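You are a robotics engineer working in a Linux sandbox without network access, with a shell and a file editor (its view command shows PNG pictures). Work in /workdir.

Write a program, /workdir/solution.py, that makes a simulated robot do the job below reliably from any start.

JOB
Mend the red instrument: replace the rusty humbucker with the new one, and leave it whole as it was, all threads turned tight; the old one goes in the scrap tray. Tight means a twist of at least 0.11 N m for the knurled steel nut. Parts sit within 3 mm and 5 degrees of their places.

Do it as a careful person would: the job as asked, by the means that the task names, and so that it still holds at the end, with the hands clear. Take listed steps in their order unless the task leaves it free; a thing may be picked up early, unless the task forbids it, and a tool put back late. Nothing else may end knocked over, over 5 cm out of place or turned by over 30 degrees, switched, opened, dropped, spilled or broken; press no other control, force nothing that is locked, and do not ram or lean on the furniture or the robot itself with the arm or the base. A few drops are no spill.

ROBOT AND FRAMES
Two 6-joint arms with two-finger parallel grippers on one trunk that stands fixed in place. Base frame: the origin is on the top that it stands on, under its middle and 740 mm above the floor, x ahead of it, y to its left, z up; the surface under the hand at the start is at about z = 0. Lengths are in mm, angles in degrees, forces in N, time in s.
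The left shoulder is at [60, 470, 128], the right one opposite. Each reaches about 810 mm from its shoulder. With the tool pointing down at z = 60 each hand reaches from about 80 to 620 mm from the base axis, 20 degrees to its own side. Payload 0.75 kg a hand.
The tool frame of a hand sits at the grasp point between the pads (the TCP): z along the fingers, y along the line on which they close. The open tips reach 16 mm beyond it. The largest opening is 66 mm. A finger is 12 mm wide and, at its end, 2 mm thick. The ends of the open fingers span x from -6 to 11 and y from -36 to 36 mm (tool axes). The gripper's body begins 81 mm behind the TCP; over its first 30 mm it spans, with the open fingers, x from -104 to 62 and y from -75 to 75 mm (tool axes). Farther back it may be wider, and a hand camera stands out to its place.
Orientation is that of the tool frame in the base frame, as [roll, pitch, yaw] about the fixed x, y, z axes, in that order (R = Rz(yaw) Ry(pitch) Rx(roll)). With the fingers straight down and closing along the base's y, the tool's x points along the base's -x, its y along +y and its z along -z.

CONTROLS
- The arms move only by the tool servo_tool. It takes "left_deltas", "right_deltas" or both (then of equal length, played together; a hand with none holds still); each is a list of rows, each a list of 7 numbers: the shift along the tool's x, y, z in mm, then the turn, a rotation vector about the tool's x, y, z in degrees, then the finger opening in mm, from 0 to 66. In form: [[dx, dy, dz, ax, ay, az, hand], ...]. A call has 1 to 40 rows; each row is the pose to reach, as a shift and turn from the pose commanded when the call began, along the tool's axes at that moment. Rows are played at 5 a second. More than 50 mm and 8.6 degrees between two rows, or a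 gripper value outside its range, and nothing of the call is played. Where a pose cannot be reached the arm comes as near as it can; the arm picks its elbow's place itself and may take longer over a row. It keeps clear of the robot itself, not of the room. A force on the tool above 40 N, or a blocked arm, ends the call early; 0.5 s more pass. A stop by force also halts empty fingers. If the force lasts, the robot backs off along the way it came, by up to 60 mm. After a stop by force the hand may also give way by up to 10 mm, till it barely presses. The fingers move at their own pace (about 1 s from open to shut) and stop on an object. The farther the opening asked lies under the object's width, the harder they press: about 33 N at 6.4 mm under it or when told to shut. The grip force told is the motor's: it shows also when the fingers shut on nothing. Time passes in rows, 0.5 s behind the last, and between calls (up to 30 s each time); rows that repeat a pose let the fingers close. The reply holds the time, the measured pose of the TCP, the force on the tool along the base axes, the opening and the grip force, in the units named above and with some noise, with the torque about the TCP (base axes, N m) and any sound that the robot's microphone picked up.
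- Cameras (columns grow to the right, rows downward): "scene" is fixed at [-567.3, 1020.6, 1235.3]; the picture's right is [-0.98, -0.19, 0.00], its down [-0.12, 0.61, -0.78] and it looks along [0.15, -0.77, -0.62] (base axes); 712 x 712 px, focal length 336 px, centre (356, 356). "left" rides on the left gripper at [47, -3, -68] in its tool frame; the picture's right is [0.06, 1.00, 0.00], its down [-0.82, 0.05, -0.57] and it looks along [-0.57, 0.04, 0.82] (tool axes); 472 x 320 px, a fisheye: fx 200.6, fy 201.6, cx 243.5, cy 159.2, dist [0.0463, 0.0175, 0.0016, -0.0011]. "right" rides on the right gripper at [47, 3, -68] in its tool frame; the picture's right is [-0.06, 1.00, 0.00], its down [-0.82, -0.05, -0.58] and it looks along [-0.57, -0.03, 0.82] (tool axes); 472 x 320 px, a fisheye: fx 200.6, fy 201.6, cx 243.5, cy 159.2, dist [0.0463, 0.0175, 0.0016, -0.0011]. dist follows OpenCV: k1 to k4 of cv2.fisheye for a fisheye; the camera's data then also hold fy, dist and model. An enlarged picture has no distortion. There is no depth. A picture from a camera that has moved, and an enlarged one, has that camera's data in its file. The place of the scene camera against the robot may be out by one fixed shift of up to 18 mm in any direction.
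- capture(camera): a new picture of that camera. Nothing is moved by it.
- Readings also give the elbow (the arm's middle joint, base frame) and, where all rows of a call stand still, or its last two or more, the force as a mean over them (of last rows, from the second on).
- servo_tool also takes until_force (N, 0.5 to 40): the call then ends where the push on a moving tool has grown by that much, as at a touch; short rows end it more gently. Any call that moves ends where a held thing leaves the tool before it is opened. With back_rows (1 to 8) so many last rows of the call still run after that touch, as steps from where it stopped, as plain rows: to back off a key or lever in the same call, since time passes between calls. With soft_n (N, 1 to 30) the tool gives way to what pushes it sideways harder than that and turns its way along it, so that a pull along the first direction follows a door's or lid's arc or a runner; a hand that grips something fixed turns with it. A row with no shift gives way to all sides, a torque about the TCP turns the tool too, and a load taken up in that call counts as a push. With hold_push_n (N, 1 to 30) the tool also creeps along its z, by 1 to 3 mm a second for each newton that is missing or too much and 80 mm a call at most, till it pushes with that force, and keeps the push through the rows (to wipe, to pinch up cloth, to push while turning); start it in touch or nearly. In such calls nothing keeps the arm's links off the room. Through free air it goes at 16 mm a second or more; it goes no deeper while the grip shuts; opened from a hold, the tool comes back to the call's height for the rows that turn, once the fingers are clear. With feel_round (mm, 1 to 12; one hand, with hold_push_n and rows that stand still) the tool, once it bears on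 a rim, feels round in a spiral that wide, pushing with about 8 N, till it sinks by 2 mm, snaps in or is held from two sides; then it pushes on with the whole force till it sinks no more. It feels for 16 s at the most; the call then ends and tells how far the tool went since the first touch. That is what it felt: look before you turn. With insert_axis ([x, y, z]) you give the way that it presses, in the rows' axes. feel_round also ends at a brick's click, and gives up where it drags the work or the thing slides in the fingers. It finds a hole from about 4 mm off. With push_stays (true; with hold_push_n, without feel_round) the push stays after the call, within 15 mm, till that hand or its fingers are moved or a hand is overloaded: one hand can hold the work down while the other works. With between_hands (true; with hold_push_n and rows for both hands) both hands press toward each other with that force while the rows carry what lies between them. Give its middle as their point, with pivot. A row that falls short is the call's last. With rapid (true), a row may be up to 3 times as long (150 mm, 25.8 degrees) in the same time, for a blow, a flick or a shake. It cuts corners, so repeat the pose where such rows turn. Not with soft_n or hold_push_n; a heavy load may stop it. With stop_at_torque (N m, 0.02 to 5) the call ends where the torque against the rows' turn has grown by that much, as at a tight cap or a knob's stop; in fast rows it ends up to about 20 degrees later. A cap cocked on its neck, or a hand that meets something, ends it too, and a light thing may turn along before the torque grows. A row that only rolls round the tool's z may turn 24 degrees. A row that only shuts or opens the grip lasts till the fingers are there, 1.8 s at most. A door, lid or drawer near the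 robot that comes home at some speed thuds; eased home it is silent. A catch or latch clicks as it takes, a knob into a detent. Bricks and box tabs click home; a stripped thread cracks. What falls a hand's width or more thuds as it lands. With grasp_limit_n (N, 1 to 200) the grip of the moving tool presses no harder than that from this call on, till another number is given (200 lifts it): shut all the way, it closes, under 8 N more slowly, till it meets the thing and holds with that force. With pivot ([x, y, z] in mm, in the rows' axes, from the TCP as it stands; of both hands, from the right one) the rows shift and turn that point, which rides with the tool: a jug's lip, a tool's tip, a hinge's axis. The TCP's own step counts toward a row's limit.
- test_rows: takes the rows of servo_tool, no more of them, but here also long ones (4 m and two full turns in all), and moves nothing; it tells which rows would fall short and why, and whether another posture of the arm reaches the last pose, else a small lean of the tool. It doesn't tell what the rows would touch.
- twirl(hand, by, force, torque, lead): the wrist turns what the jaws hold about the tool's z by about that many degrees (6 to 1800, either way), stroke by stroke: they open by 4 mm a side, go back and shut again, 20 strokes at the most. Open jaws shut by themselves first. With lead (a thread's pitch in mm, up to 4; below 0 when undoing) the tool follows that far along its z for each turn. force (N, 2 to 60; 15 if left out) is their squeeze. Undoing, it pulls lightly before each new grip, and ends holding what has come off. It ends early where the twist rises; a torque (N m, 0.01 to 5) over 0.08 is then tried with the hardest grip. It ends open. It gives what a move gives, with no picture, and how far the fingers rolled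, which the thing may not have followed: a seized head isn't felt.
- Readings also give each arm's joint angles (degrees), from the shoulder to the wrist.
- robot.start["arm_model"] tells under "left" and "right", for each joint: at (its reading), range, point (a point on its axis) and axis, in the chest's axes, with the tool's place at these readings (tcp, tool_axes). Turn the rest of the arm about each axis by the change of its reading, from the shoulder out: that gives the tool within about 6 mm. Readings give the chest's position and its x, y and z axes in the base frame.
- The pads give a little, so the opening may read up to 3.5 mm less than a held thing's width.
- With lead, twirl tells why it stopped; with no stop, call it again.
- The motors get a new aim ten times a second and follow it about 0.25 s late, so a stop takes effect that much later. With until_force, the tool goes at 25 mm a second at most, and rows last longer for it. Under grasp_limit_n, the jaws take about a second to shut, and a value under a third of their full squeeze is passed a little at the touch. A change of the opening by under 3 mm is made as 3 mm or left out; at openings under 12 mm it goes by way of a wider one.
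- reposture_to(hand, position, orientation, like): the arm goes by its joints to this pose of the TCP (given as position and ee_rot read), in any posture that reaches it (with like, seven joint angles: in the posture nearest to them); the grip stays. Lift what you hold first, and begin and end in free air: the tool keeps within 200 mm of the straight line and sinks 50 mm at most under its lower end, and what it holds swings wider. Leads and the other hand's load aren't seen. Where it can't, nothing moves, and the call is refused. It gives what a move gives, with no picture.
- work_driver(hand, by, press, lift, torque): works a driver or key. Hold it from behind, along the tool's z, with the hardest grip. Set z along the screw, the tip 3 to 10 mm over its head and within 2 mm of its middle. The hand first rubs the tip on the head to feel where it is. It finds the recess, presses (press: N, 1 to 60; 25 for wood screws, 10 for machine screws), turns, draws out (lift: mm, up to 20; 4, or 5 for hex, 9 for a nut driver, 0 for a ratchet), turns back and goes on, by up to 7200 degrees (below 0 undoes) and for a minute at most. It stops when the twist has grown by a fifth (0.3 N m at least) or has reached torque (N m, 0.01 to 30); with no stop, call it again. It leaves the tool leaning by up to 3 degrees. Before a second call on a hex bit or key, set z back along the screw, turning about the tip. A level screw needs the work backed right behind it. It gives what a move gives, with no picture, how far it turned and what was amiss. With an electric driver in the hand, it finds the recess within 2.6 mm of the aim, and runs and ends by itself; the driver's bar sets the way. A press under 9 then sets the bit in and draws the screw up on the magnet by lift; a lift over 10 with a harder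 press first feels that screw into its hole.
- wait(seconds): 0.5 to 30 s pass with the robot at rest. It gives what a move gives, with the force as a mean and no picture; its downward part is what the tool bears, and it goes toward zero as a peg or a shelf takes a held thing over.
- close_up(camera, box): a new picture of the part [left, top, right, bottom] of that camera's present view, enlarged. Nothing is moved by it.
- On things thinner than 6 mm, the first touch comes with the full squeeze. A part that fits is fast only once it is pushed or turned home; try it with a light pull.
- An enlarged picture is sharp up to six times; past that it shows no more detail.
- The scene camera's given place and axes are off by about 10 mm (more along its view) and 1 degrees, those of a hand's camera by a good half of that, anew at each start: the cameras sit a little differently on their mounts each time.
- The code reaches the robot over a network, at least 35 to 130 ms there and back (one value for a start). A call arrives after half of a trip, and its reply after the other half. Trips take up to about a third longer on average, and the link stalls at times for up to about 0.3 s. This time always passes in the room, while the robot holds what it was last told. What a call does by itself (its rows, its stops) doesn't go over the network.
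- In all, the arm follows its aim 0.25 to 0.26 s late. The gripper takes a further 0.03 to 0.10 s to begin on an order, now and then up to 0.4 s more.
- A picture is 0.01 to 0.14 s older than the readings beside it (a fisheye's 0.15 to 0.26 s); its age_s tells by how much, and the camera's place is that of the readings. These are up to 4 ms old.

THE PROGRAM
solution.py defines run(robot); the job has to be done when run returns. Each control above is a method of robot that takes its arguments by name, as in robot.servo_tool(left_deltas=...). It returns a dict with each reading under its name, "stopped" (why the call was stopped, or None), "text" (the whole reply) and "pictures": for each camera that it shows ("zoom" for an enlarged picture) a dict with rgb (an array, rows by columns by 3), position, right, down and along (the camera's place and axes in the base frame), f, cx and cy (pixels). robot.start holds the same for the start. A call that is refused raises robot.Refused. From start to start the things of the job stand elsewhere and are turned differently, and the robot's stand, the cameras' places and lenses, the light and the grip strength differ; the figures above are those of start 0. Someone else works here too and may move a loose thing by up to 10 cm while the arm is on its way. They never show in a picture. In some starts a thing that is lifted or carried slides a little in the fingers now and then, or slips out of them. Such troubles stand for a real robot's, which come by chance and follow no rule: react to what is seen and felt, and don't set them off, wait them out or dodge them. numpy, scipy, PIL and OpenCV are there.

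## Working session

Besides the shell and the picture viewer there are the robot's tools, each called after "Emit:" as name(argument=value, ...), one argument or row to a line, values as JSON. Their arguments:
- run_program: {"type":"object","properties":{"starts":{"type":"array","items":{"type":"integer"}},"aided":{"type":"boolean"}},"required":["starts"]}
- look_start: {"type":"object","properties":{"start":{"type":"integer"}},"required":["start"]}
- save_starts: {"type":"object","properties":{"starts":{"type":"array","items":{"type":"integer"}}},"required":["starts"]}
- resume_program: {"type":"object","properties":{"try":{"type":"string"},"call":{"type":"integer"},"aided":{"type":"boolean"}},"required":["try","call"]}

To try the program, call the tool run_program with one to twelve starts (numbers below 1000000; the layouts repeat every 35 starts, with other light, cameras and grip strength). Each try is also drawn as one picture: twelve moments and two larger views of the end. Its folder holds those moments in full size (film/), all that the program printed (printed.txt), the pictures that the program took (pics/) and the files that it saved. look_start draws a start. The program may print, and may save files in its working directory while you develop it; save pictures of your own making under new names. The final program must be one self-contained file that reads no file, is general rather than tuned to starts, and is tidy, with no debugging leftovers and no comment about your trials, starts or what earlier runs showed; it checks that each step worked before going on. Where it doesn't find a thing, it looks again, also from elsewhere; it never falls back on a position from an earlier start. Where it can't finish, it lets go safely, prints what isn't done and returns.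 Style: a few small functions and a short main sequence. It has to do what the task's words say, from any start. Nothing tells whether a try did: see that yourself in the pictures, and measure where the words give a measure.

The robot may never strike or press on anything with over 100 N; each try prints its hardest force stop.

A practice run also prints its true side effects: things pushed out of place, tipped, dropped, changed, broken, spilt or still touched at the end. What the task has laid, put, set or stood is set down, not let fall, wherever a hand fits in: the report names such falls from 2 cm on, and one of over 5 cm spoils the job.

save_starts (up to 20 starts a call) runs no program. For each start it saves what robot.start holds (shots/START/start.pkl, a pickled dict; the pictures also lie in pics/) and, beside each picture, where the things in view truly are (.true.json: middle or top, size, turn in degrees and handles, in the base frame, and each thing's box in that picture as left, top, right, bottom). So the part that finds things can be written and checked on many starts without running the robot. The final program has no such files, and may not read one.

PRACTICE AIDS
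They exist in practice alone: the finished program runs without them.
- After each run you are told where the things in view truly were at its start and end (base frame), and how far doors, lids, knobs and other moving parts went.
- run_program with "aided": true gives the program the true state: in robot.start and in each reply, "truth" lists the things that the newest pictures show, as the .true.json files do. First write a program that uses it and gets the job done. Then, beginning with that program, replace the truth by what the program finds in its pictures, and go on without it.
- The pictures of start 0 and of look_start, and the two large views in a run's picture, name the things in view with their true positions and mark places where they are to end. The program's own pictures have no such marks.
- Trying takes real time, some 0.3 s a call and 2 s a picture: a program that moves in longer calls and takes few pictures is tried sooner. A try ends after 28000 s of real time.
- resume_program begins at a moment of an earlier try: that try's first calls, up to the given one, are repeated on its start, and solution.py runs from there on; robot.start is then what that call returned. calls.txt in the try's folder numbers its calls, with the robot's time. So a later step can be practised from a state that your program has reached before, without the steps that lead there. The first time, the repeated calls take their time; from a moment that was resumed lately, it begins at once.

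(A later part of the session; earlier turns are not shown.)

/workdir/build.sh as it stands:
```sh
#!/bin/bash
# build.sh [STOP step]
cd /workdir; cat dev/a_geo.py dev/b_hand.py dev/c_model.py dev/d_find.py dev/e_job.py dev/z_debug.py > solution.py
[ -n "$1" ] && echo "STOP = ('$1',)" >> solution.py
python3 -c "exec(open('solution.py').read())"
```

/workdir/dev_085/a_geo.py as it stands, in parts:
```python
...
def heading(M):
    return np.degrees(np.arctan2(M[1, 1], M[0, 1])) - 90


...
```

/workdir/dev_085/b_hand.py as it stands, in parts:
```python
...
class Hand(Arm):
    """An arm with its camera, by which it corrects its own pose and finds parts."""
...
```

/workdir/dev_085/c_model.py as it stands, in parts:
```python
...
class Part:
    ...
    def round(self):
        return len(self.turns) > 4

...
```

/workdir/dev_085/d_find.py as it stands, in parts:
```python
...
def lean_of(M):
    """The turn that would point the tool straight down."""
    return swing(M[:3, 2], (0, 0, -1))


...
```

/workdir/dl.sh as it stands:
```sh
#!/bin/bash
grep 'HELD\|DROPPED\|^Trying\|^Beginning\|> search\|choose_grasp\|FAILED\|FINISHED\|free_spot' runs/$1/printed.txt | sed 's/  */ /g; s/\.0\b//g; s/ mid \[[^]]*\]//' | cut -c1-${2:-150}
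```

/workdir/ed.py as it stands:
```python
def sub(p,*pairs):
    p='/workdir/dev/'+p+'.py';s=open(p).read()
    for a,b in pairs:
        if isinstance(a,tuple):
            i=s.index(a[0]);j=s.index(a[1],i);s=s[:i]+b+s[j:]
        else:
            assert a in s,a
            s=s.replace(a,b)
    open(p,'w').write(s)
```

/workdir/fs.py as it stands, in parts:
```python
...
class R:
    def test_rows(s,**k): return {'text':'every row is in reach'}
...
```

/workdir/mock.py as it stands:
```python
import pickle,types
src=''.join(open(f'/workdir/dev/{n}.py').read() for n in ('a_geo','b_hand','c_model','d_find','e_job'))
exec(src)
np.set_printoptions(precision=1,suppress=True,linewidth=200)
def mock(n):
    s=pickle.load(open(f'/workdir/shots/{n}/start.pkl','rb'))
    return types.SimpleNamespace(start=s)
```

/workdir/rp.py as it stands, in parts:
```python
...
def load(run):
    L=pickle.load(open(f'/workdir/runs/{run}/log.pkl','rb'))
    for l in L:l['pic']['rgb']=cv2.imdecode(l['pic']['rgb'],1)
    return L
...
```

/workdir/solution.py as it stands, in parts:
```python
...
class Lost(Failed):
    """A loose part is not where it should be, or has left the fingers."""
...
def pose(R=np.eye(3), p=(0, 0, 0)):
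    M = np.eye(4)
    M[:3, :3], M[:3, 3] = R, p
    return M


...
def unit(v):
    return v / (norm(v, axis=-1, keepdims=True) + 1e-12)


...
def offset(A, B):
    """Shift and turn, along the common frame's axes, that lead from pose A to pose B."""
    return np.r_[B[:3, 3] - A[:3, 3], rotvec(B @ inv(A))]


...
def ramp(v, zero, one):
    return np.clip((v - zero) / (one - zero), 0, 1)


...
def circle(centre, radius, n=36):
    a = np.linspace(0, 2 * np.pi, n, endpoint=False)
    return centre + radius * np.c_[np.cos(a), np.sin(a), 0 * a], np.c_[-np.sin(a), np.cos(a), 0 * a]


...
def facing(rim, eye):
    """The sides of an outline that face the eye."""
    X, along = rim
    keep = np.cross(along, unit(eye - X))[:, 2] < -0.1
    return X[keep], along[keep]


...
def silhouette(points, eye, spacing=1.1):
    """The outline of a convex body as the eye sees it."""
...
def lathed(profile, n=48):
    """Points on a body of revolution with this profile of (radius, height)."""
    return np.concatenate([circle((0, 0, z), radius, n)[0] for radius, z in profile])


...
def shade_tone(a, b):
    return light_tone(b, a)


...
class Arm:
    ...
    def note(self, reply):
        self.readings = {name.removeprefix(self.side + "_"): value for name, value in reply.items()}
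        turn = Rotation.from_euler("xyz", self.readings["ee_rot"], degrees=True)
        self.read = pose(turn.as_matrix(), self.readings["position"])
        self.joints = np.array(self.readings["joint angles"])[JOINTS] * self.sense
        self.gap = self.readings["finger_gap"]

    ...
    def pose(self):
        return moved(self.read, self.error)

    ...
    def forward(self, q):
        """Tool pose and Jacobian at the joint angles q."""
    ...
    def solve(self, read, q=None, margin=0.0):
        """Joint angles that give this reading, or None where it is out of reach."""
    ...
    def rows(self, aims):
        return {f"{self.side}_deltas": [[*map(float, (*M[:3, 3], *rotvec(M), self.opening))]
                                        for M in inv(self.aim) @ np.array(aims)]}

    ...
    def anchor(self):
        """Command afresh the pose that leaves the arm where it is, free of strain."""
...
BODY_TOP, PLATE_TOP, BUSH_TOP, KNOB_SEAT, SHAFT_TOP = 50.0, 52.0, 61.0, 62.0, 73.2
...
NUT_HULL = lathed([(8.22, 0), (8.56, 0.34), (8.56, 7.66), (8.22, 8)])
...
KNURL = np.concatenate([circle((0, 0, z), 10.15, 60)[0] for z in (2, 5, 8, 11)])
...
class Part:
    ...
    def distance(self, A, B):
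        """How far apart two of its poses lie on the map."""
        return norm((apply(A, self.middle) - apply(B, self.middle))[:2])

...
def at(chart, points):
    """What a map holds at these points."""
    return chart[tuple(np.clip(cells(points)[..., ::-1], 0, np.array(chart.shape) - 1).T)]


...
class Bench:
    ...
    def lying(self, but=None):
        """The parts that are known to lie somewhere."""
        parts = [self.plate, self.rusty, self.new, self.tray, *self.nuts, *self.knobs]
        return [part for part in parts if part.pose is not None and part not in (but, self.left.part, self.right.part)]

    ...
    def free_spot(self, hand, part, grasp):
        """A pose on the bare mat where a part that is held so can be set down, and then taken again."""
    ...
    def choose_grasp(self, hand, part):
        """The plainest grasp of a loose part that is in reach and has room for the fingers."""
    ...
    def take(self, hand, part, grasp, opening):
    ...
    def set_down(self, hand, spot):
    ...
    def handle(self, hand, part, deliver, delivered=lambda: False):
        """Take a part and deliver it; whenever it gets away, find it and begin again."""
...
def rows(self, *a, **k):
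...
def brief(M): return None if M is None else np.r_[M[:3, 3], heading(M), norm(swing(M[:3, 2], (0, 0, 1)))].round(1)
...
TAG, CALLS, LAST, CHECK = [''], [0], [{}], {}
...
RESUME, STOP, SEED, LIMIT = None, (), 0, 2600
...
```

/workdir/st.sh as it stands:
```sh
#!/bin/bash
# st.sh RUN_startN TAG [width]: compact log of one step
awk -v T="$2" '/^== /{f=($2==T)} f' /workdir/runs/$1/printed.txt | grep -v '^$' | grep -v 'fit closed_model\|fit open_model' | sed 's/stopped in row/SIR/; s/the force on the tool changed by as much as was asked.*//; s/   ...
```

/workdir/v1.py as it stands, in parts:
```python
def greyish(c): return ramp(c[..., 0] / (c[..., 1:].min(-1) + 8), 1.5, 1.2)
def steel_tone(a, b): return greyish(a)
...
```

```bash
cd /workdir && for r in 066_start151 072_start171 081_start0 081_start9 082_start14; do echo $r; grep -B4 -A2 'fell short' runs/$r/printed.txt | sed 's/  */ /g' | cut -c1-170 | head -16; done; python3 - <<'E'
exec(open('mock.py').read())
M=pickle.load(open('runs/086_start213/moves.pkl','rb'))
for k,n in enumerate(M):
    if norm(n['read'][:2,3]-(313,0))<8 or norm(n['read'][:2,3]-(286,3))<12:
        print(k,n['by'],n['side'],'aim',n['aim'][:3,3],lean_of(n['aim']),round(heading(n['aim'])),'read',n['read'][:3,3],'q',n['q'],'qa',n['qa'],n['text'][:300])
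print(Hand(mock(0),'left').limits)
E
```

```text
066_start151
 fit new_model #[94] share 0.78 ev 5.1 d [0.02 0.04 0.08] [ 0.09 -0.21 0.03]
 fit new_model #[94] share 0.99 ev 8.2 d [-0.04 0.12 -0.06] [0.54 0.18 0.03]
 r travel [ 212.2 -412.3 45.1] miss [ 0.4 0.3 -0.2] [-0.2 -0. 0.2] gap 48.3 c471 
 fit new_model #[95] share 0.99 ev 8.0 d [-2.76 -3.77 0.1 ] [-0.56 -0.53 -0.89]
Trying again: the right hand fell short of its goal
 r rise [ 211.6 -413.1 136. ] miss [-1. 0.3 -3.6] [-0. 1.1 0.2] gap 48.3 c475 
 r travel [ 212.6 -413.4 139.6] miss [ 0. -0.5 -1.6] [0.1 0.5 0. ] gap 66.0 c476 
--
 fit knob_model #[233] share 0.11 ev -2.9 d [-3.01 -1.99 6.08] [-0.95 1.56 0.09]
 fit knob_model #[233] share 0.98 ev 4.1 d [-9.74 -6.15 -1.99] [-1.18 -1.3 -0.35]
 l rise [178.2 71.7 136. ] miss [ 1.1 -1. 2.1] [-0.2 -0.1 0.3] gap 30.8 c1775 
 l travel [151. 68.4 136. ] miss [-1.2 0.2 1.1] [ 0. -0.1 -0.1] gap 30.8 c1776 
Trying again: the left hand fell short of its goal
 l rise [152.8 69.7 136. ] miss [ 0.7 -0.8 1.9] [-0.1 -0.1 0.1] gap 30.8 c1779 
 l travel [152.1 70.5 134. ] miss [-0.2 -0.1 -0.3] [-0.1 0. -0. ] gap 65.8 c1780 
072_start171
 l travel [141.6 80.5 81. ] miss [ 0.6 -1.6 0.6] [ 0. -0.1 -0.2] gap 31.5 c1189 
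 fit knob_model #[229] share 0.86 ev 3.8 d [ 0.74 0.56 -2.29] [-0.49 -1.6 0.42]
 l travel [141.3 71.1 42. ] miss [ 0.2 -2.8 -3.5] [-0.2 -0.3 0. ] gap 31.5 c1192 left hand out of reach, approached as far as the arm can: row 4 (row 4: the arm would mee
 fit knob_model #[230] share 0.90 ev 4.3 d [-0.54 0.68 -0.07] [ 0.26 -0.5 -0.6 ]
Trying again: the left hand fell short of its goal
 l rise [140.7 73.8 135.4] miss [0.3 0.3 2.2] [-0.4 -0.1 0.1] gap 31.5 c1196 
 l travel [140.4 73.5 133.2] miss [-0.2 0.1 -0.4] [-0. 0.2 0. ] gap 65.5 c1197 
081_start0
 > free_spot [ 161.8 -207. 29.9 -181.2 122. ]
 r travel [ 127. -275.3 135.9] miss [-1.6 0.1 0.8] [ 0.1 -0.1 0.4] gap 49.0 c704 
 r travel [ 127. -275.3 80.5] miss [0.2 0.1 0.1] [-0.1 -0.1 0.2] gap 49.0 c705 
 fit new_model #[216] share 0.93 ev 5.6 d [-21.84 3.98 6.54] [ 1.51 0.77 -1.11]
Trying again: the right hand fell short of its goal
Trying again: the right hand fell short of its goal
Trying again: the right hand fell short of its goal
 r rise [ 117.7 -277.6 135.9] miss [-0.2 1.2 -0.7] [-0.1 -0. 0.1] gap 49.0 c713 
 r travel [ 117.9 -278.8 136.6] miss [ 0.1 -0.4 -0.6] [-0.1 0.1 -0. ] gap 66.0 c714 
081_start9
 fit new_model #[75] share 0.57 ev 1.2 d [-0.26 0.13 0.5 ] [ 0.88 -2.04 -0.4 ]
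 fit new_model #[75] share 0.43 ev -0.2 d [-0.26 -0.39 1.34] [-0.23 0.96 0.42]
 fit new_model #[75] share 0.43 ev -0.2 d [-0.36 -0.14 0.53] [0.03 2.01 0.48]
 r rise [ 169.3 -123.2 136. ] miss [ 0.1 -0.3 2.9] [ 0.5 -0. -0. ] gap 26.6 c271 
Trying again: the right hand fell short of its goal
 r roll at [ 180.1 -149.5 138.3] j6 -46.1 F [1.0, 3.6, -1.2] Tz -0.03 gap 26.2 c274 
 r move [ 250. -339.1 200. ] miss [ 2.1 0.6 -3.8] [-0.7 0.4 -0. ] gap 26.2 c275 
082_start14
 fit knob_model #[136] share 0.83 ev 5.0 d [-0.3 -0.35 -0.67] [-0.86 -0.9 0.12]
 > see_held True [ 6.64 0.07 -6.97 1.14 90.27 0.87]
 > notice_bore 
 l rise [242.8 175.4 135.8] miss [ 1. -0.6 0.1] [ 0. 0.2 -0. ] gap 19.5 c405 
Trying again: the left hand fell short of its goal
 l travel [250. 168.9 200. ] miss [2.1 2.1 1.7] [-0.3 -0.2 0.4] gap 19.5 c408 
 l travel [250. 168.9 200. ] miss [1. 0.5 0.8] [-0. -0.1 0.2] gap 19.5 c409 
159 move left aim [313.8  -1.6 142.4] [-21.8  33.2  -0. ] -88 read [313.5   0.2 133.6] q [ 74.7  47.7  41.9 -38.1 102.4 -12. ] qa [ 74.8  47.5  40.7 -38.6 102.9 -12.4] 
160 move left aim [286.8   1.7 151.7] [-21.7  31.1  -0. ] -87 read [285.4   3.8 147.5] q [ 76.8  44.9  43.9 -35.9 105.  -10.3] qa [ 76.8  44.7  43.4 -36.2 104.7 -10.3] 
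[[-175.  175.]
 [-104.   70.]
 [   2.  178.]
 [-175.  175.]
 [-105.  126.]
 [-175.  175.]]
```

```bash
cd /workdir && cat res.py && cat > /tmp/e.py <<'E'
from ed import sub
sub('a_geo',
('''def oddness(rgb, reach):''','''def greyish(c):
    return ramp(c[..., 0] / (c[..., 1:].min(-1) + 8), 1.5, 1.2)


def oddness(rgb, reach):'''),
('''def on_red_tone(a, b):''','''def steel_tone(a, b):
    return greyish(a)


def dark_steel_tone(a, b):
    return greyish(a) * shade_tone(a, b)


def on_red_tone(a, b):'''))
sub('c_model',
('''KNURL = np.concatenate([circle((0, 0, z), 10.15, 60)[0] for z in (2, 5, 8, 11)])
''','''NUT_KNURL = lathed([(8.5, z) for z in (2, 4, 6)], 40)
KNOB_KNURL = lathed([(10.15, z) for z in (2, 5, 8, 11)], 60)
'''),
(('def nut_model','def knob_model'),'''def nut_model(eye, view):
    """The outline, the bore and the near rim; from the side, where the steel shines, also the knurl."""
    face, sight = (0, 0, 8 * (eye[2] > 4)), unit(eye - (0, 0, 4))
    sideways = abs(sight[2]) < 0.6
    knurl = NUT_KNURL[(NUT_KNURL[:, :2] @ sight[:2] > 5.5) & sideways]
    return [(*silhouette(NUT_HULL, eye), steel_tone if sideways else dark_steel_tone),
            (knurl, 0 * knurl + (0, 0, 1), steel_tone),
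            (*circle(face, 5.0, 36 * (abs(unit(eye - face)[2]) > 0.2)), any_tone),
            (*facing(circle(face, 8.22, 48), eye), any_tone)]


'''),
('knurl = KNURL[(KNURL[:, :2] @','knurl = KNOB_KNURL[(KNOB_KNURL[:, :2] @'))
sub('b_hand',
('''        if any(self.solve(M, margin=6) is None for M in way):
            return False
        return "every row is in reach" in self.robot.test_rows(**self.rows(way))["text"]
''','''        return all(self.solve(M, margin=6) is not None for M in way) and self.can_play(way)

    def can_play(self, aims):
        return "every row is in reach" in self.robot.test_rows(**self.rows(aims))["text"]
'''),
('''            self.aim = self.read

''','''            self.aim, self.tuned_at = self.read, np.full(6, np.inf)    # only a guess, until it is tuned again

'''),
('''        for steps in 2 * [''','''        if not self.can_play([self.forward(q + sway)[0]]):
            return
        for steps in 2 * ['''))
sub('e_job',
('''has room for the fingers."""''','''has room for the fingers, with its opening."""'''),
('''        raise Lost(f"the {part.name} lies out of the {hand.side} hand's reach")
''','''        return None

    def first_to_take(self, hand, part):
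        """The part or, where it is hemmed in, a small one on the mat beside it; with the grasp and the opening."""
        beside = [other for other in self.lying(part) if other.round and other.pose[2, 3] < BODY_TOP / 2
                  and norm(offset(part.pose, other.pose)[:3]) < 40]
        for thing in [part, *beside]:
            if way := self.choose_grasp(hand, thing):
                return thing, *way
        raise Lost(f"the {part.name} lies out of the {hand.side} hand's reach")
'''),
(('''        for _ in range(6):
            grasp, opening = self.choose_grasp''','''        raise Lost(f"the {part.name} cannot be taken squarely")'''),
'''        for _ in range(6):
            thing, grasp, opening = self.first_to_take(hand, part)
            plain = norm(offset(grasp, part.grasp) * (1, 1, 0.4, 1, 1, 1)) < 1.5
            if thing is part and (plain or part is self.rusty):
                return self.take(hand, part, grasp, opening)
            spot = self.free_spot(hand, thing, grasp)
            self.take(hand, thing, grasp, opening)
            self.set_down(hand, spot)
'''),
('''    bench.handle(hand, part, lambda: bench.set_down(hand, spot))
''','''
    def onto_mat():
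        gone = at(bench.barred, spot[:3, 3]) or any(part.distance(spot, other.pose) < 35 for other in bench.lying())
        bench.set_down(hand, bench.free_spot(hand, part, part.grasp) if gone else spot)
    bench.handle(hand, part, onto_mat)
'''))
sub('z_debug',
('''lambda a, o: f'{brief(a[2].pose)} {offset(a[2].grasp, o[0])} {o[1]}')''','''lambda a, o: f'{a[2].name} {brief(a[2].pose)} {o and offset(a[2].grasp, o[0])} {o and o[1]}')'''),
('''            todo = steps()[[''','''            if RESYNC:
                CALLS[0] = RESYNC
                for hand in job.hands: hand.note(robot.start)
                for hand in job.hands: hand.anchor(); hand.opening = hand.gap
            todo = steps()[[''' ),
('RESUME, STOP, SEED, LIMIT = None, (), 0, 2600','RESUME, STOP, SEED, LIMIT, RESYNC = None, (), 0, 2600, 0'))
E
PYTHONPATH=. python3 /tmp/e.py && ./build.sh undo2 && python3 res.py 086_start213 undo0 && echo "RESYNC = 214" >> solution.py
```

```text
"""res.py RUN STEP : append resume state to solution.py, print the call number"""
import sys,pickle,base64
C=pickle.load(open(f'/workdir/runs/{sys.argv[1]}/check.pkl','rb'))
if len(sys.argv)<3: print({k:v[0] for k,v in C.items()}); sys.exit()
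n,b=C[sys.argv[2]]
open('/workdir/solution.py','a').write(f'\nRESUME = {(sys.argv[2],n,base64.b64encode(b).decode())!r}\n')
print('resume',sys.argv[1],'call',n)
resume 086_start213 call 151
```

Emit:
resume_program(
  try="086_start213",
  call=214,
  aided=false,
)

```text
start 213: the program ran to its end; ended at 596 s after 302 calls; force stops 0; side effects: none; picture: runs/087_start213/film.png
truly, at the start (base frame, mm): new humbucker middle [237.0, -276.0, 14.0], turned 84.0 degrees; scratch plate middle [349.0, 17.0, 58.0], turned -90.0 degrees; knurled steel nut middle [277.0, 65.0, 56.0], turned -90.0 degrees; knurled steel nut middle [270.0, 15.0, 56.0], turned -90.0 degrees; knurled steel nut middle [266.0, -33.0, 56.0], turned -90.0 degrees; dome knob middle [277.0, 65.0, 71.0], turned -90.0 degrees; dome knob middle [270.0, 15.0, 71.0], turned -90.0 degrees; rusty humbucker middle [366.0, -13.0, 50.0], turned -90.0 degrees; scrap tray top [376.0, -360.0, 4.0], turned -89.0 degrees; scrap tray middle [376.0, -360.0, 15.0], turned -89.0 degrees; bass tuner middle [202.0, 325.0, 28.0], turned -92.0 degrees; leaflet middle [620.0, -173.0, 133.0], turned -87.0 degrees
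truly, at the end (base frame, mm): new humbucker middle [237.0, -276.0, 14.0], turned 84.0 degrees; scratch plate middle [349.0, 17.0, 58.0], turned -90.0 degrees; knurled steel nut middle [202.0, 241.0, 4.0], turned -68.0 degrees; knurled steel nut middle [266.0, -33.0, 56.0], turned -90.0 degrees; dome knob middle [289.0, 183.0, 9.0], turned 69.0 degrees; dome knob middle [216.0, 142.0, 9.0], turned -88.0 degrees; rusty humbucker middle [366.0, -13.0, 50.0], turned -90.0 degrees; scrap tray top [376.0, -360.0, 4.0], turned -89.0 degrees; bass tuner middle [202.0, 325.0, 28.0], turned -92.0 degrees; bass tuner middle [204.0, 440.0, 28.0], turned -88.0 degrees; scrap tray middle [376.0, -360.0, 15.0], turned -89.0 degrees; bass tuner middle [201.0, 555.0, 28.0], turned -94.0 degrees; leaflet middle [620.0, -173.0, 133.0], turned -87.0 degrees; bass neck middle [415.0, 566.0, 13.0], turned -90.0 degrees; folded teal t-shirt middle [324.0, -648.0, 31.0], turned -89.0 degrees; folded teal t-shirt middle [327.0, -644.0, 10.0], turned -91.0 degrees
```

```bash
cd /workdir && ./dl.sh 087_start213; grep '^==' runs/087_start213/printed.txt
```

```text
 > free_spot [204. 190. 0. -0.9 0. ]
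Trying again: the nut is not on its post
 > search nut [ 250.5 155. 8.4 -199. 89.6] true []
 > choose_grasp nut [ 250.5 155. 8.4 -199. 89.6] None None
 > choose_grasp knob [250.7 174.7 1.1 -61. 0.3] [-0. 0. 0. -0. -0. 0.] 32
 > free_spot [ 288. 182. 0. -260.9 0. ]
 > choose_grasp nut [250.5 155. 8.4 -18.8 89.6] [16.84 -2.26 -9.6 -0. 75. 0. ] 28
 > free_spot [382.3 158. 4.7 -0.9 35. ]
Trying again: the nut slipped out of the fingers
 > search nut [245.8 127.7 8.4 -15.4 90.4] true []
 > choose_grasp nut [ 245.8 127.7 8.4 -195.4 90.4] [-13.66 0.34 -9.64 0. -75. -0. ] 28
 > free_spot [208.6 207.8 4.7 -50.9 35. ]
 > choose_grasp nut [208.1 207.6 -1.3 7.8 1.3] [-0.02 0.01 0.98 -0. -0. -0. ] 28
 > free_spot [204. 240. 0. -0.9 0. ]
FINISHED
== undo0 call 216
== undo1 call 448
== undo2 call 516
```

```bash
cd /workdir && cat tdrop.py; ./build.sh lift && cat >> solution.py <<'E'
DROPS = dict(undo0=(1,10,230,0), undo1=(1,10,260,0), undo2=(1,10,280,0))
LIMIT = 1500
E
```

```text
def t_drop(bench, kind, k, n, seed):
    rng = np.random.default_rng(seed)
    part = getattr(bench, kind)[k]; hand = bench.hand_for(part)
    name = {"nuts": "knurled steel nut", "knobs": "dome knob"}[kind]
    def held():
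        hand.rise()
        if hand.holds_askew(): raise Blocked('askew')
        hand.see_held()
        print('HELD at call', CALLS[0], truth(name, hand.pose[:3, 3]))
    for i in range(n):
        carry_out(bench, lambda b: b.handle(b.hand_for(part), part, held))
        place = down((rng.uniform(190, 260), rng.uniform(170, 230), rng.uniform(80, 130)), rng.uniform(-60, 60)) @ spin(y=rng.uniform(-30, 30))
        hand.travel(place)
        try: hand.grip(40)
        except Lost: pass
        part.pose = hand.pose @ hand.held; hand.part = None
        hand.robot.wait(seconds=1); hand.grip(66)
        bench.search(hand, part)
        print('DROPPED at call', CALLS[0])
    carry_out(bench, lambda b: b.handle(b.hand_for(part), part, held))
_steps = steps
def steps():
    return [(s[0], t_drop, *TD[1:]) if s[0] == TD[0] else s for s in _steps()]
```

Emit:
run_program(
  starts=[212,213,214,215,216,206],
  aided=true,
)

```text
start 212: the program ran to its end; ended at 749 s after 694 calls; force stops 1, the hardest at 40 N; side effects: none; picture: runs/088_start212/film.png
truly, at the start (base frame, mm): new humbucker middle [267.0, -391.0, 14.0], turned -76.0 degrees; scratch plate middle [349.0, 17.0, 58.0], turned -90.0 degrees; knurled steel nut middle [277.0, 65.0, 56.0], turned -90.0 degrees; knurled steel nut middle [270.0, 15.0, 56.0], turned -90.0 degrees; knurled steel nut middle [266.0, -33.0, 56.0], turned -90.0 degrees; dome knob middle [277.0, 65.0, 71.0], turned -90.0 degrees; dome knob middle [270.0, 15.0, 71.0], turned -90.0 degrees; rusty humbucker middle [366.0, -13.0, 50.0], turned -90.0 degrees; scrap tray top [433.0, -359.0, 4.0], turned -101.0 degrees; scrap tray middle [433.0, -359.0, 15.0], turned -101.0 degrees; leaflet middle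 [630.0, -210.0, 133.0], turned -90.0 degrees; bass tuner middle [202.0, 325.0, 28.0], turned -92.0 degrees
truly, at the end (base frame, mm): new humbucker middle [267.0, -391.0, 14.0], turned -76.0 degrees; scratch plate middle [349.0, 17.0, 58.0], turned -90.0 degrees; knurled steel nut middle [207.0, 96.0, 4.0], turned -75.0 degrees; dome knob middle [246.0, 176.0, 9.0], turned -89.0 degrees; dome knob middle [209.0, 202.0, 9.0], turned -90.0 degrees; rusty humbucker middle [366.0, -13.0, 50.0], turned -90.0 degrees; scrap tray top [433.0, -359.0, 4.0], turned -101.0 degrees; bass tuner middle [202.0, 325.0, 28.0], turned -92.0 degrees; scrap tray middle [433.0, -359.0, 15.0], turned -101.0 degrees; bass tuner middle [204.0, 440.0, 28.0], turned -88.0 degrees; leaflet middle [630.0, -210.0, 133.0], turned -90.0 degrees; folded teal t-shirt middle [324.0, -648.0, 31.0], turned -89.0 degrees; folded teal t-shirt middle [327.0, -644.0, 10.0], turned -91.0 degrees

start 213: the program ran to its end; ended at 1147 s after 886 calls; force stops 0; side effects: none; picture: runs/088_start213/film.png
truly, at the start (base frame, mm): new humbucker middle [237.0, -276.0, 14.0], turned 84.0 degrees; scratch plate middle [349.0, 17.0, 58.0], turned -90.0 degrees; knurled steel nut middle [277.0, 65.0, 56.0], turned -90.0 degrees; knurled steel nut middle [270.0, 15.0, 56.0], turned -90.0 degrees; knurled steel nut middle [266.0, -33.0, 56.0], turned -90.0 degrees; dome knob middle [277.0, 65.0, 71.0], turned -90.0 degrees; dome knob middle [270.0, 15.0, 71.0], turned -90.0 degrees; rusty humbucker middle [366.0, -13.0, 50.0], turned -90.0 degrees; scrap tray top [376.0, -360.0, 4.0], turned -89.0 degrees; scrap tray middle [376.0, -360.0, 15.0], turned -89.0 degrees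; bass tuner middle [202.0, 325.0, 28.0], turned -92.0 degrees; leaflet middle [620.0, -173.0, 133.0], turned -87.0 degrees
truly, at the end (base frame, mm): new humbucker middle [237.0, -276.0, 14.0], turned 84.0 degrees; scratch plate middle [349.0, 17.0, 58.0], turned -90.0 degrees; knurled steel nut middle [205.0, 224.0, 4.0], turned -17.0 degrees; dome knob middle [245.0, 180.0, 9.0], turned -88.0 degrees; dome knob middle [233.0, 134.0, 9.0], turned -87.0 degrees; rusty humbucker middle [366.0, -13.0, 50.0], turned -90.0 degrees; scrap tray top [376.0, -360.0, 4.0], turned -89.0 degrees; bass tuner middle [202.0, 325.0, 28.0], turned -92.0 degrees; bass tuner middle [204.0, 440.0, 28.0], turned -88.0 degrees; scrap tray middle [376.0, -360.0, 15.0], turned -89.0 degrees; bass tuner middle [201.0, 555.0, 28.0], turned -94.0 degrees; leaflet middle [620.0, -173.0, 133.0], turned -87.0 degrees; bass neck middle [415.0, 566.0, 13.0], turned -90.0 degrees; folded teal t-shirt middle [324.0, -648.0, 31.0], turned -89.0 degrees; folded teal t-shirt middle [327.0, -644.0, 10.0], turned -91.0 degrees

start 214: the program ran to its end; ended at 658 s after 519 calls; force stops 0; side effects: none; picture: runs/088_start214/film.png
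truly, at the start (base frame, mm): new humbucker middle [174.0, -270.0, 14.0], turned -154.0 degrees; scratch plate middle [349.0, 17.0, 58.0], turned -90.0 degrees; knurled steel nut middle [277.0, 65.0, 56.0], turned -90.0 degrees; knurled steel nut middle [270.0, 15.0, 56.0], turned -90.0 degrees; knurled steel nut middle [266.0, -33.0, 56.0], turned -90.0 degrees; dome knob middle [277.0, 65.0, 71.0], turned -90.0 degrees; dome knob middle [270.0, 15.0, 71.0], turned -90.0 degrees; rusty humbucker middle [366.0, -13.0, 50.0], turned -90.0 degrees; scrap tray top [332.0, -386.0, 4.0], turned -172.0 degrees; scrap tray middle [332.0, -386.0, 15.0], turned -172.0 degrees; leaflet middle [617.0, -41.0, 133.0], turned -93.0 degrees; bass tuner middle [202.0, 325.0, 28.0], turned -92.0 degrees
truly, at the end (base frame, mm): new humbucker middle [174.0, -270.0, 14.0], turned -154.0 degrees; scratch plate middle [349.0, 17.0, 58.0], turned -90.0 degrees; knurled steel nut middle [228.0, 133.0, 4.0], turned -80.0 degrees; knurled steel nut middle [202.0, 221.0, 4.0], turned -73.0 degrees; dome knob middle [249.0, 179.0, 9.0], turned -90.0 degrees; dome knob middle [200.0, 173.0, 9.0], turned -89.0 degrees; rusty humbucker middle [366.0, -13.0, 50.0], turned -90.0 degrees; scrap tray top [332.0, -386.0, 4.0], turned -172.0 degrees; bass tuner middle [202.0, 325.0, 28.0], turned -92.0 degrees; bass tuner middle [204.0, 440.0, 28.0], turned -88.0 degrees; scrap tray middle [332.0, -386.0, 15.0], turned -172.0 degrees; bass tuner middle [201.0, 555.0, 28.0], turned -94.0 degrees; bass neck middle [415.0, 566.0, 13.0], turned -90.0 degrees; folded teal t-shirt middle [324.0, -648.0, 31.0], turned -89.0 degrees; leaflet middle [617.0, -41.0, 133.0], turned -93.0 degrees; folded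 teal t-shirt middle [327.0, -644.0, 10.0], turned -91.0 degrees

start 215: the program ran to its end; ended at 818 s after 599 calls; force stops 0; side effects: none; picture: runs/088_start215/film.png
truly, at the start (base frame, mm): new humbucker middle [272.0, -349.0, 14.0], turned -124.0 degrees; scratch plate middle [349.0, 17.0, 58.0], turned -90.0 degrees; knurled steel nut middle [270.0, 15.0, 56.0], turned -90.0 degrees; knurled steel nut middle [266.0, -33.0, 56.0], turned -90.0 degrees; dome knob middle [277.0, 65.0, 71.0], turned -90.0 degrees; dome knob middle [270.0, 15.0, 71.0], turned -90.0 degrees; rusty humbucker middle [366.0, -13.0, 50.0], turned -90.0 degrees; scrap tray top [410.0, -416.0, 4.0], turned -94.0 degrees; bass neck middle [415.0, 566.0, 13.0], turned -90.0 degrees; scrap tray middle [410.0, -416.0, 15.0], turned -94.0 degrees; bass tuner middle [204.0, 440.0, 28.0], turned -88.0 degrees; bass tuner middle [201.0, 555.0, 28.0], turned -94.0 degrees; bass tuner middle [202.0, 325.0, 28.0], turned -92.0 degrees; leaflet middle [610.0, -142.0, 133.0], turned -93.0 degrees; bass tuner middle [204.0, 670.0, 28.0], turned -87.0 degrees; leaflet middle [605.0, 757.0, 133.0], turned -90.0 degrees
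truly, at the end (base frame, mm): new humbucker middle [272.0, -349.0, 14.0], turned -124.0 degrees; scratch plate middle [349.0, 17.0, 58.0], turned -90.0 degrees; knurled steel nut middle [217.0, 138.0, 4.0], turned -108.0 degrees; knurled steel nut middle [195.0, 230.0, 4.0], turned -32.0 degrees; dome knob middle [247.0, 177.0, 9.0], turned -89.0 degrees; rusty humbucker middle [366.0, -13.0, 50.0], turned -90.0 degrees; bass tuner middle [202.0, 325.0, 28.0], turned -92.0 degrees; bass tuner middle [204.0, 440.0, 28.0], turned -88.0 degrees; scrap tray middle [410.0, -416.0, 15.0], turned -94.0 degrees; bass tuner middle [201.0, 555.0, 28.0], turned -94.0 degrees; leaflet middle [610.0, -142.0, 133.0], turned -93.0 degrees; bass neck middle [415.0, 566.0, 13.0], turned -90.0 degrees; folded teal t-shirt middle [324.0, -648.0, 31.0], turned -89.0 degrees; folded teal t-shirt middle [327.0, -644.0, 10.0], turned -91.0 degrees

start 216: the program ran to its end; ended at 753 s after 565 calls; force stops 0; side effects: none; picture: runs/088_start216/film.png
truly, at the start (base frame, mm): new humbucker middle [273.0, -289.0, 14.0], turned 98.0 degrees; scratch plate middle [349.0, 17.0, 58.0], turned -90.0 degrees; knurled steel nut middle [266.0, -33.0, 56.0], turned -90.0 degrees; dome knob middle [277.0, 65.0, 71.0], turned -90.0 degrees; dome knob middle [270.0, 15.0, 71.0], turned -90.0 degrees; rusty humbucker middle [366.0, -13.0, 50.0], turned -90.0 degrees; scrap tray top [364.0, -426.0, 4.0], turned -88.0 degrees; scrap tray middle [364.0, -426.0, 15.0], turned -88.0 degrees; leaflet middle [617.0, -191.0, 133.0], turned -93.0 degrees; folded teal t-shirt middle [324.0, -648.0, 31.0], turned -89.0 degrees; folded teal t-shirt middle [327.0,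 -644.0, 10.0], turned -91.0 degrees; bass tuner middle [202.0, 325.0, 28.0], turned -92.0 degrees
truly, at the end (base frame, mm): new humbucker middle [273.0, -289.0, 14.0], turned 98.0 degrees; scratch plate middle [349.0, 17.0, 58.0], turned -90.0 degrees; knurled steel nut middle [230.0, 134.0, 4.0], turned -157.0 degrees; knurled steel nut middle [278.0, -114.0, 54.0], turned -82.0 degrees; dome knob middle [246.0, 177.0, 9.0], turned -93.0 degrees; dome knob middle [199.0, 172.0, 9.0], turned -89.0 degrees; rusty humbucker middle [366.0, -13.0, 50.0], turned -90.0 degrees; scrap tray top [364.0, -426.0, 4.0], turned -88.0 degrees; scrap tray middle [364.0, -426.0, 15.0], turned -88.0 degrees; bass tuner middle [202.0, 325.0, 28.0], turned -92.0 degrees; leaflet middle [617.0, -191.0, 133.0], turned -93.0 degrees; bass tuner middle [204.0, 440.0, 28.0], turned -88.0 degrees; folded teal t-shirt middle [324.0, -648.0, 31.0], turned -89.0 degrees; folded teal t-shirt middle [327.0, -644.0, 10.0], turned -91.0 degrees

start 206: the program ran to its end; ended at 955 s after 685 calls; force stops 0; side effects: none; picture: runs/088_start206/film.png
truly, at the start (base frame, mm): new humbucker middle [137.0, -188.0, 14.0], turned 26.0 degrees; scratch plate middle [349.0, -33.0, 58.0], turned -90.0 degrees; knurled steel nut middle [266.0, -83.0, 56.0], turned -90.0 degrees; rusty humbucker middle [366.0, -63.0, 50.0], turned -90.0 degrees; scrap tray top [287.0, -438.0, 4.0], turned 53.0 degrees; bass neck middle [415.0, 516.0, 13.0], turned -90.0 degrees; scrap tray middle [287.0, -438.0, 15.0], turned 53.0 degrees; bass tuner middle [201.0, 505.0, 28.0], turned -94.0 degrees; bass tuner middle [204.0, 390.0, 28.0], turned -88.0 degrees; folded teal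 t-shirt middle [324.0, -698.0, 31.0], turned -89.0 degrees; bass tuner middle [204.0, 620.0, 28.0], turned -87.0 degrees; leaflet middle [605.0, 707.0, 133.0], turned -90.0 degrees; bass tuner middle [202.0, 275.0, 28.0], turned -92.0 degrees; folded teal t-shirt middle [327.0, -694.0, 10.0], turned -91.0 degrees; leaflet middle [608.0, -117.0, 133.0], turned -85.0 degrees
truly, at the end (base frame, mm): new humbucker middle [137.0, -188.0, 14.0], turned 26.0 degrees; scratch plate middle [349.0, -33.0, 58.0], turned -90.0 degrees; knurled steel nut middle [189.0, -360.0, 4.0], turned -114.0 degrees; rusty humbucker middle [366.0, -63.0, 50.0], turned -90.0 degrees; scrap tray top [287.0, -438.0, 4.0], turned 53.0 degrees; scrap tray middle [287.0, -438.0, 15.0], turned 53.0 degrees; bass tuner middle [202.0, 275.0, 28.0], turned -92.0 degrees; bass tuner middle [204.0, 390.0, 28.0], turned -88.0 degrees; bass neck middle [415.0, 516.0, 13.0], turned -90.0 degrees; bass tuner middle [201.0, 505.0, 28.0], turned -94.0 degrees; folded teal t-shirt middle [327.0, -694.0, 10.0], turned -91.0 degrees; folded teal t-shirt middle [324.0, -698.0, 31.0], turned -89.0 degrees; bass tuner middle [204.0, 620.0, 28.0], turned -87.0 degrees
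```

```bash
cd /workdir && for s in 206 212 213 214 215 216; do echo "-- $s"; ./dl.sh 088_start$s 135 | grep -v 'free_spot\|slipped\|choose_grasp nut.*-0. -0. -0.\|choose_grasp nut.* -\?0\. -\?0\. -\?0\. \?\]' | sed 's/Trying again: the//; s/ > //'; done | head -120
```

```text
-- 206
search scrap tray [ 289. -442.4 -5.4 53.2 0.2] true [([287, -438, 15], 53, 0, [0, 30])]
search new humbucker [ 136.4 -188. -0. -244.5 0.5] true [([137, -188, 14], 26, 0, [0, 27])]
choose_grasp knob [276.1 14.2 62. -0.1 0. ] [ 0. 0. -0. 0. -0. 0.] 32
choose_grasp knob [269.1 -35.8 62. -0.1 0. ] [ 0. 0. -0. 0. -0. 0.] 32
DROPPED nut at [226. 81. 75.] c 235
search nut [228.1 80.9 -0.2 64.9 1.2] true [([228, 82, 4], -33, 0, [0, 8])]
DROPPED nut at [267. -34. 140.] c 341
search nut [269.5 -36. 56.1 2.9 1.2] true [([270, -35, 61], -48, 0, [57, 65])]
DROPPED nut at [ 205. -313. 140.] c 497
search nut [ 213.3 -279.3 0.1 -0.8 1.7] true [([215, -279, 4], 107, 0, [0, 8])]
choose_grasp nut [ 213.3 -279.3 0.1 29.2 1.7] [ -3.38 0.04 1.22 -0. -15. -0. ] 28
FINISHED
-- 212
search scrap tray [ 444.2 -347.8 -1.7 80.2 1.4] true [([433, -359, 15], -101, 0, [0, 30])]
search new humbucker [ 277.4 -381. 2.1 14.9 0.5] true [([267, -391, 14], -76, 0, [0, 27])]
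choose_grasp knob [280.1 73.8 62. 0.7 0. ] [ 0. 0. 0. 0. -0. 0.] 32
choose_grasp knob [273.7 23.8 62. 0.7 0. ] [ 0. 0. 0. 0. -0. 0.] 32
DROPPED nut at [205. 155. 116.] c 211
search nut [205.4 153. 0.7 7.7 1.6] true [([203, 145, 4], -69, 0, [0, 8])]
DROPPED nut at [278. 52. 137.] c 305
search nut [275.4 107.7 56.7 9. 89.4] true [([268, 98, 58], -82, 90, [46, 70])]
choose_grasp nut [275.4 107.7 56.7 9. 89.4] [ 13. 0. -13. 0. 90. -0.] 28
choose_grasp nut [215.5 102.5 8.2 -49.6 90.1] [11.62 0.01 -6.5 0. 60. 0. ] 28
DROPPED nut at [258. 3. 126.] c 661
search nut [250.4 6.2 52. 2.8 1.7] true [([246, -2, 57], -73, 0, [53, 61])]
FINISHED
-- 213
search scrap tray [ 380.4 -366.2 -13.4 -0.1 0.7] true [([376, -360, 15], -89, 0, [0, 30])]
search new humbucker [ 235.3 -278. 1.8 -187.1 1.5] true [([237, -276, 14], 84, 0, [0, 27])]
choose_grasp knob [280. 61.5 62. -0.7 0. ] [0. 0. 0. 0. 0. 0.] 32
choose_grasp knob [272.3 11.6 62. -0.7 0. ] [0. 0. 0. 0. 0. 0.] 32
DROPPED nut at [233. 129. 138.] c 218
search nut [261.3 94.6 42.8 2.7 3.7] true [([261, 92, 56], -71, 12, [50, 62])]
 fingers missed the nut
search nut [265.3 87.3 49.7 -5.3 12.1] true [([261, 92, 56], -71, 12, [50, 62])]
DROPPED nut at [278. 34. 130.] c 611
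search nut [272.6 11.6 56.7 -1. 1.2] true [([270, 15, 61], -72, 0, [57, 65])]
 left hand met something on its way
search nut [272.9 11.5 56.1 -5.3 0.9] true [([270, 15, 61], -71, 0, [57, 65])]
 left hand met something on its way
search nut [272.9 11.8 57.7 -9.4 1.6] true [([270, 15, 61], -121, 0, [57, 65])]
DROPPED nut at [219. 164. 139.] c 810
search nut [233.2 101.4 0.5 -1.7 1.4] true [([230, 103, 4], -76, 0, [0, 8])]
choose_grasp nut [233.2 101.4 0.5 -61.7 1.4] [ -3.39 -0.03 0.95 -0. -15. -0. ] 25
FINISHED
-- 214
search scrap tray [ 337.4 -398.3 -11.4 8.4 3.9] true [([332, -386, 15], -172, 0, [0, 30])]
search new humbucker [ 176.8 -266.5 -7.2 -244.2 1.4] true [([174, -270, 14], -154, 0, [0, 27])]
choose_grasp knob [279.5 64.2 62. -0.4 0. ] [ 0. 0. -0. -0. 0. 0.] 32
choose_grasp knob [272.1 14.2 62. -0.4 0. ] [ 0. 0. -0. -0. 0. 0.] 32
DROPPED nut at [254. 99. 138.] c 233
search nut [267.6 81.9 51.8 2.8 1.5] true [([264, 83, 57], -56, 0, [53, 61])]
DROPPED nut at [305. 172. 90.] c 364
search nut [304. 170.8 2.2 -1.9 1.1] true [([302, 171, 4], -60, 0, [0, 8])]
DROPPED nut at [249. 24. 129.] c 476
search nut [254.2 4.2 51.1 -0. 2.2] true [([252, 5, 57], -71, 0, [53, 61])]
choose_grasp nut [254.2 4.2 51.1 -0. 2.2] None None
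 nut lies out of the left hand's reach
search nut [254.3 4. 51.5 0.6 1.8] true [([252, 5, 57], -71, 0, [53, 61])]
FINISHED
-- 215
search scrap tray [ 428.5 -422.4 -12.8 -5.3 5.2] true [([410, -416, 15], -94, 0, [0, 30])]
search new humbucker [ 275.5 -346.6 2. -214. 0.3] true [([272, -349, 14], -124, 0, [0, 27])]
choose_grasp knob [276.4 67.6 62. 0.5 0. ] [ 0. 0. 0. 0. -0. 0.] 32
choose_grasp knob [269.8 17.5 62. 0.5 0. ] [ 0. 0. 0. 0. -0. 0.] 32
DROPPED nut at [275. 68. 108.] c 210
search nut [276.7 67.5 56.3 2.2 1.6] true [([277, 65, 61], -60, 0, [57, 65])]
 left hand met something on its way
search nut [276.7 67.2 56.8 4.2 1.1] true [([277, 65, 61], -139, 0, [57, 65])]
DROPPED nut at [270. 37. 134.] c 360
search nut [269.6 36.2 51.4 12.2 1.5] true [([270, 34, 57], -65, 0, [53, 61])]
DROPPED nut at [222. 127. 138.] c 485
search nut [158.2 85.2 1.5 -4.8 0.7] true [([158, 82, 4], -35, 0, [0, 8])]
FINISHED
-- 216
search scrap tray [ 373.2 -433.3 -4.4 1.2 0.1] true [([364, -426, 15], -88, 0, [0, 30])]
search new humbucker [ 271.5 -291.7 1. 7.1 0.5] true [([273, -289, 14], 98, 0, [0, 27])]
choose_grasp knob [278.3 62.1 62. -0.5 0. ] [-0. 0. 0. -0. 0. -0.] 32
search knob [278.3 62.4 63.5 0.5 0.3] true [([277, 65, 72], -91, 0, [63, 81])]
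choose_grasp knob [278.3 62.4 63.5 0.5 0.3] [ 0. 0. 0. 0. -0. 0.] 32
choose_grasp knob [270.8 12.2 62. -0.5 0. ] [ 0. 0. 0. -0. 0. -0.] 32
DROPPED nut at [231. 128. 59.] c 234
search nut [231.5 128.4 -0.4 -45.1 1.3] true [([229, 132, 4], -122, 0, [0, 8])]
DROPPED nut at [297. 160. 104.] c 343
search nut [296.2 155.1 1.3 -2.1 1.1] true [([294, 158, 4], -45, 0, [0, 8])]
DROPPED nut at [261. -12. 128.] c 437
FAILED undo2 the nut is nowhere to be seen || 1.27 times; it has an f, cx and cy of its own ['run', 'carry_out', 'undo_nut', 'take_off'
```

```bash
cd /workdir && python3 - <<'E'
import pickle,numpy as np,cv2
np.set_printoptions(precision=1,suppress=True,linewidth=200)
L=pickle.load(open('runs/088_start216/log.pkl','rb'))
ids=[]
for i,l in enumerate(L):
    fs=[f for f in l['fits'] if f['name']=='nut_model']
    if fs and l['call']>437:
        p=np.mean([f['pivot'] for f in fs],0);b=max(fs,key=lambda f:f['ev'])
        if np.linalg.norm(p[:2]-(278,-114))<35: print(i,len(fs),p,'best',round(b['share'],2),round(b['ev'],1),b['M'][:3,3],b['M'][:3,2], 'cam',l['camera'][:3,3]);ids.append(i)
    elif l['call']>437: print('look',i,l['pose'][:3,3],end='; ')
E
echo; ./st.sh 088_start213 undo1 140 | grep -v '^ l roll\|^ > fix\|^ l home_in' | awk '/DROPPED/{f=1} f' | head -50; grep -n -B6 -A3 'stopped' runs/088_start212/printed.txt | grep -v ' fit ' | grep -B6 -A2 -i 'force on the tool [^c]' | cut -c1-220 | head -30
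```

```text
look 87 [260.8  -9.6 134. ]; look 88 [260.8  -9.6 134. ]; 92 33 [ 276. -116.   57.] best 0.59 1.4 [ 282.2 -123.    56.2] [-0.5  0.8  0.1] cam [214.2 -11.9 204. ]
look 100 [262.9  80.3 200.9]; look 101 [263.1  80.4 200.9]; 106 33 [ 278. -116.   57.] best 0.53 0.8 [ 277.1 -117.8   56.7] [ 0.4 -0.9  0.1] cam [199.7  77.2 252.8]
look 113 [263.8  79.8 196.6]; look 114 [263.7  79.9 196.5]; look 126 [332.7  80.6 199.2]; look 127 [332.7  80.6 199.2]; 132 33 [ 288. -118.   57.] best 0.0 -0.0 [ 278.1 -127.9   50. ] [0. 0. 1.] cam [262.2  78.9 236.2]
look 139 [261.8  79.7 198.1]; look 140 [261.8  79.7 198.1]; 144 33 [ 278. -116.   57.] best 0.53 0.8 [ 278.7 -117.2   56.4] [ 0.3 -1.  -0. ] cam [214.   78.9 270.6]
look 152 [262.8 121.9 200.6]; look 153 [262.8 121.9 200.6]; 157 33 [ 278. -116.   57.] best 0.53 0.8 [ 278.3 -117.3   56. ] [ 0.2 -1.   0.1] cam [227.9 118.2 279.5]
look 165 [263.8  79.7 198.8]; look 166 [263.8  79.7 198.8]; look 178 [353.1 122.5 198.9]; look 179 [353.1 122.4 198.9]; 
DROPPED nut at [278. 34. 130.] c 611
Trying again: the nut slipped out of the fingers
 l grip at [277.7 33.5 130. ] j6 61.9 F [2.7, -6.1, 1.8] Tz 0.02 gap 11.0 c613 
 l rise [277.7 33.5 136. ] miss [-0.1 0. 2.2] [-0.1 -0. -0.1] gap 11.0 c614 
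 l travel [277.8 33.5 133.8] miss [-0.1 0.5 -0.1] [ 0.2 0.1 -0. ] gap 65.9 c615 
  (best ev #[298]:4.6 #[299]:4.7)
 > search nut [272.6 11.6 56.7 -1. 1.2] mid [273. 12. 61.] true [([270.0, 15.0, 61.0], -72.0, 0, [57.0, 65.0])]
 l travel [272.3 11.6 136. ] miss [1.2 0. 3.1] [-0.3 0.2 0. ] gap 28.0 c620 
 l travel [272.3 11.6 116. ] miss [0.2 0.6 1.3] [-0.3 -0. 0.1] gap 28.0 c621 
 l travel [272.3 11.6 88. ] miss [ 0.9 -0.6 2.6] [-0.4 -0.2 0.1] gap 28.0 c624 
 l feel [272.3 11.6 72. ] miss [-0. -0.5 2.4] [-0.3 -0.1 -0.1] gap 28.0 c627 
 l grip at [273. 11.1 72.8] j6 63.8 F [-3.4, 6.6, -1.4] Tz 0.02 gap 28.0 c629 
 l grip at [271.8 11.8 72. ] j6 -164.4 F [-3.1, 6.1, 0.1] Tz -0.02 gap 16.3 c633 
Trying again: the left hand met something on its way
 l grip at [266.3 27.2 72.6] j6 37.5 F [-1.4, 6.0, 5.3] Tz 0.01 gap 9.6 c636 
 l release [267.7 24.2 112.5] miss [-0. -0.3 10. ] [-0.8 -0.3 -0.1] gap 11.0 c637 
 l rise [267.8 24.5 135.9] miss [-0.2 -0.4 8.1] [-0.9 -0.4 -0.1] gap 11.0 c638 
 l travel [268. 24.9 127.8] miss [ 0. 0.6 -0.7] [0.1 0. 0.1] gap 65.9 c639 
  (best ev #[306]:3.5 #[307]:3.6 #[308]:3.2)
 l rise [267.6 24.8 135.9] miss [-0.4 0.1 0.2] [-0.1 -0.1 -0.1] gap 65.9 c654 
 l travel [272.6 80. 200. ] miss [-1. 0.5 0.7] [ 0. -0.1 -0. ] gap 65.9 c655 
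 l travel [272.6 80. 200. ] miss [-0. -0.5 0.6] [-0.2 0. 0.1] gap 65.9 c656 
  (best ev #[320]:4.2 #[321]:4.5)
 > search nut [272.9 11.5 56.1 -5.3 0.9] mid [273. 11. 60.] true [([270.0, 15.0, 61.0], -71.0, 0, [57.0, 65.0])]
 l travel [272.3 11.6 136. ] miss [-0.1 0.3 1.7] [-0.2 -0.1 -0.2] gap 28.0 c661 
 l travel [272.3 11.6 116. ] miss [-0.5 0.7 -2.5] [0.2 0.1 0.1] gap 28.0 c662 
 l travel [272.3 11.6 88. ] miss [ 0.9 -0.1 1.1] [-0.1 0.1 0.1] gap 28.0 c665 
 l feel [272.3 11.6 72. ] miss [-0.4 0.1 0.5] [-0.3 -0.2 0.1] gap 28.0 c668 
 l grip at [272.6 11.6 71.3] j6 63.4 F [-0.2, 1.2, 0.3] Tz 0.03 gap 28.0 c669 
 l grip at [272.4 10.6 71.8] j6 -164.9 F [1.6, -2.0, 2.3] Tz -0.01 gap 16.5 c671 
Trying again: the left hand met something on its way
 l grip at [288.4 22.1 72.1] j6 -29.1 F [0.2, 1.8, -0.6] Tz -0.03 gap 10.9 c674 
 l release [288.1 20.9 112. ] miss [ 0.1 -0.9 2.8] [-0.3 -0.3 0.3] gap 11.0 c675 
 l rise [288. 21.8 136. ] miss [-0.2 -0.6 6.3] [-0.7 -0.3 -0.1] gap 11.0 c676 
 l travel [288.2 22.4 129.7] miss [ 0.1 -0.2 -0.4] [0. 0. 0.1] gap 65.4 c677 
  (best ev #[328]:4.3 #[329]:4.0 #[330]:3.9 #[333]:5.6)
 > search nut [272.9 11.8 57.7 -9.4 1.6] mid [273. 12. 62.] true [([270.0, 15.0, 61.0], -121.0, 0, [57.0, 65.0])]
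 l travel [272.3 11.6 136. ] miss [-2.1 1.6 7.3] [-0.5 -0.2 0.1] gap 27.5 c692 
 l travel [272.3 11.6 116. ] miss [-0.6 0.3 2.1] [-0.4 -0.2 0.1] gap 27.5 c693 
 l travel [272.3 11.6 88. ] miss [0. 0.6 0.3] [-0. -0.1 -0.1] gap 27.5 c696 
 l feel [272.3 11.6 72. ] miss [ 0.4 -1. 2.2] [-0.2 -0.1 0. ] gap 27.5 c699 
 l grip at [272.3 12.1 71.4] j6 63.6 F [-2.6, 6.2, -1.4] Tz 0.05 gap 27.5 c701 
 l grip at [271.8 11. 71.4] j6 -165.1 F [-0.5, 0.6, -0.8] Tz -0.02 gap 15.8 c703 
 l grip at [272.1 10.8 71.9] j6 164.7 F [-1.3, 1.7, 0.6] Tz -0.03 gap 27.8 c705 
 l grip at [271.2 11.3 71.1] j6 -164.8 F [-1.9, 5.9, -0.5] Tz -0.02 gap 16.0 c707 
 l grip at [271.4 11.7 71.6] j6 164.6 F [-3.1, 5.8, -1.3] Tz -0.03 gap 28.0 c709 
 l grip at [271.2 11.6 71.5] j6 -165.0 F [-2.4, 4.0, 0.2] Tz 0.03 gap 16.0 c711 
 l grip at [271.8 11.5 71.4] j6 164.7 F [0.8, -0.7, 0.0] Tz 0.04 gap 28.0 c713 
 l grip at [271.5 11.5 71.8] j6 -165.0 F [-3.1, 6.5, 0.1] Tz -0.02 gap 16.0 c715 
 l grip at [272. 11. 72.5] j6 164.6 F [1.0, -2.4, -0.5] Tz 0.04 gap 28.0 c717 
```

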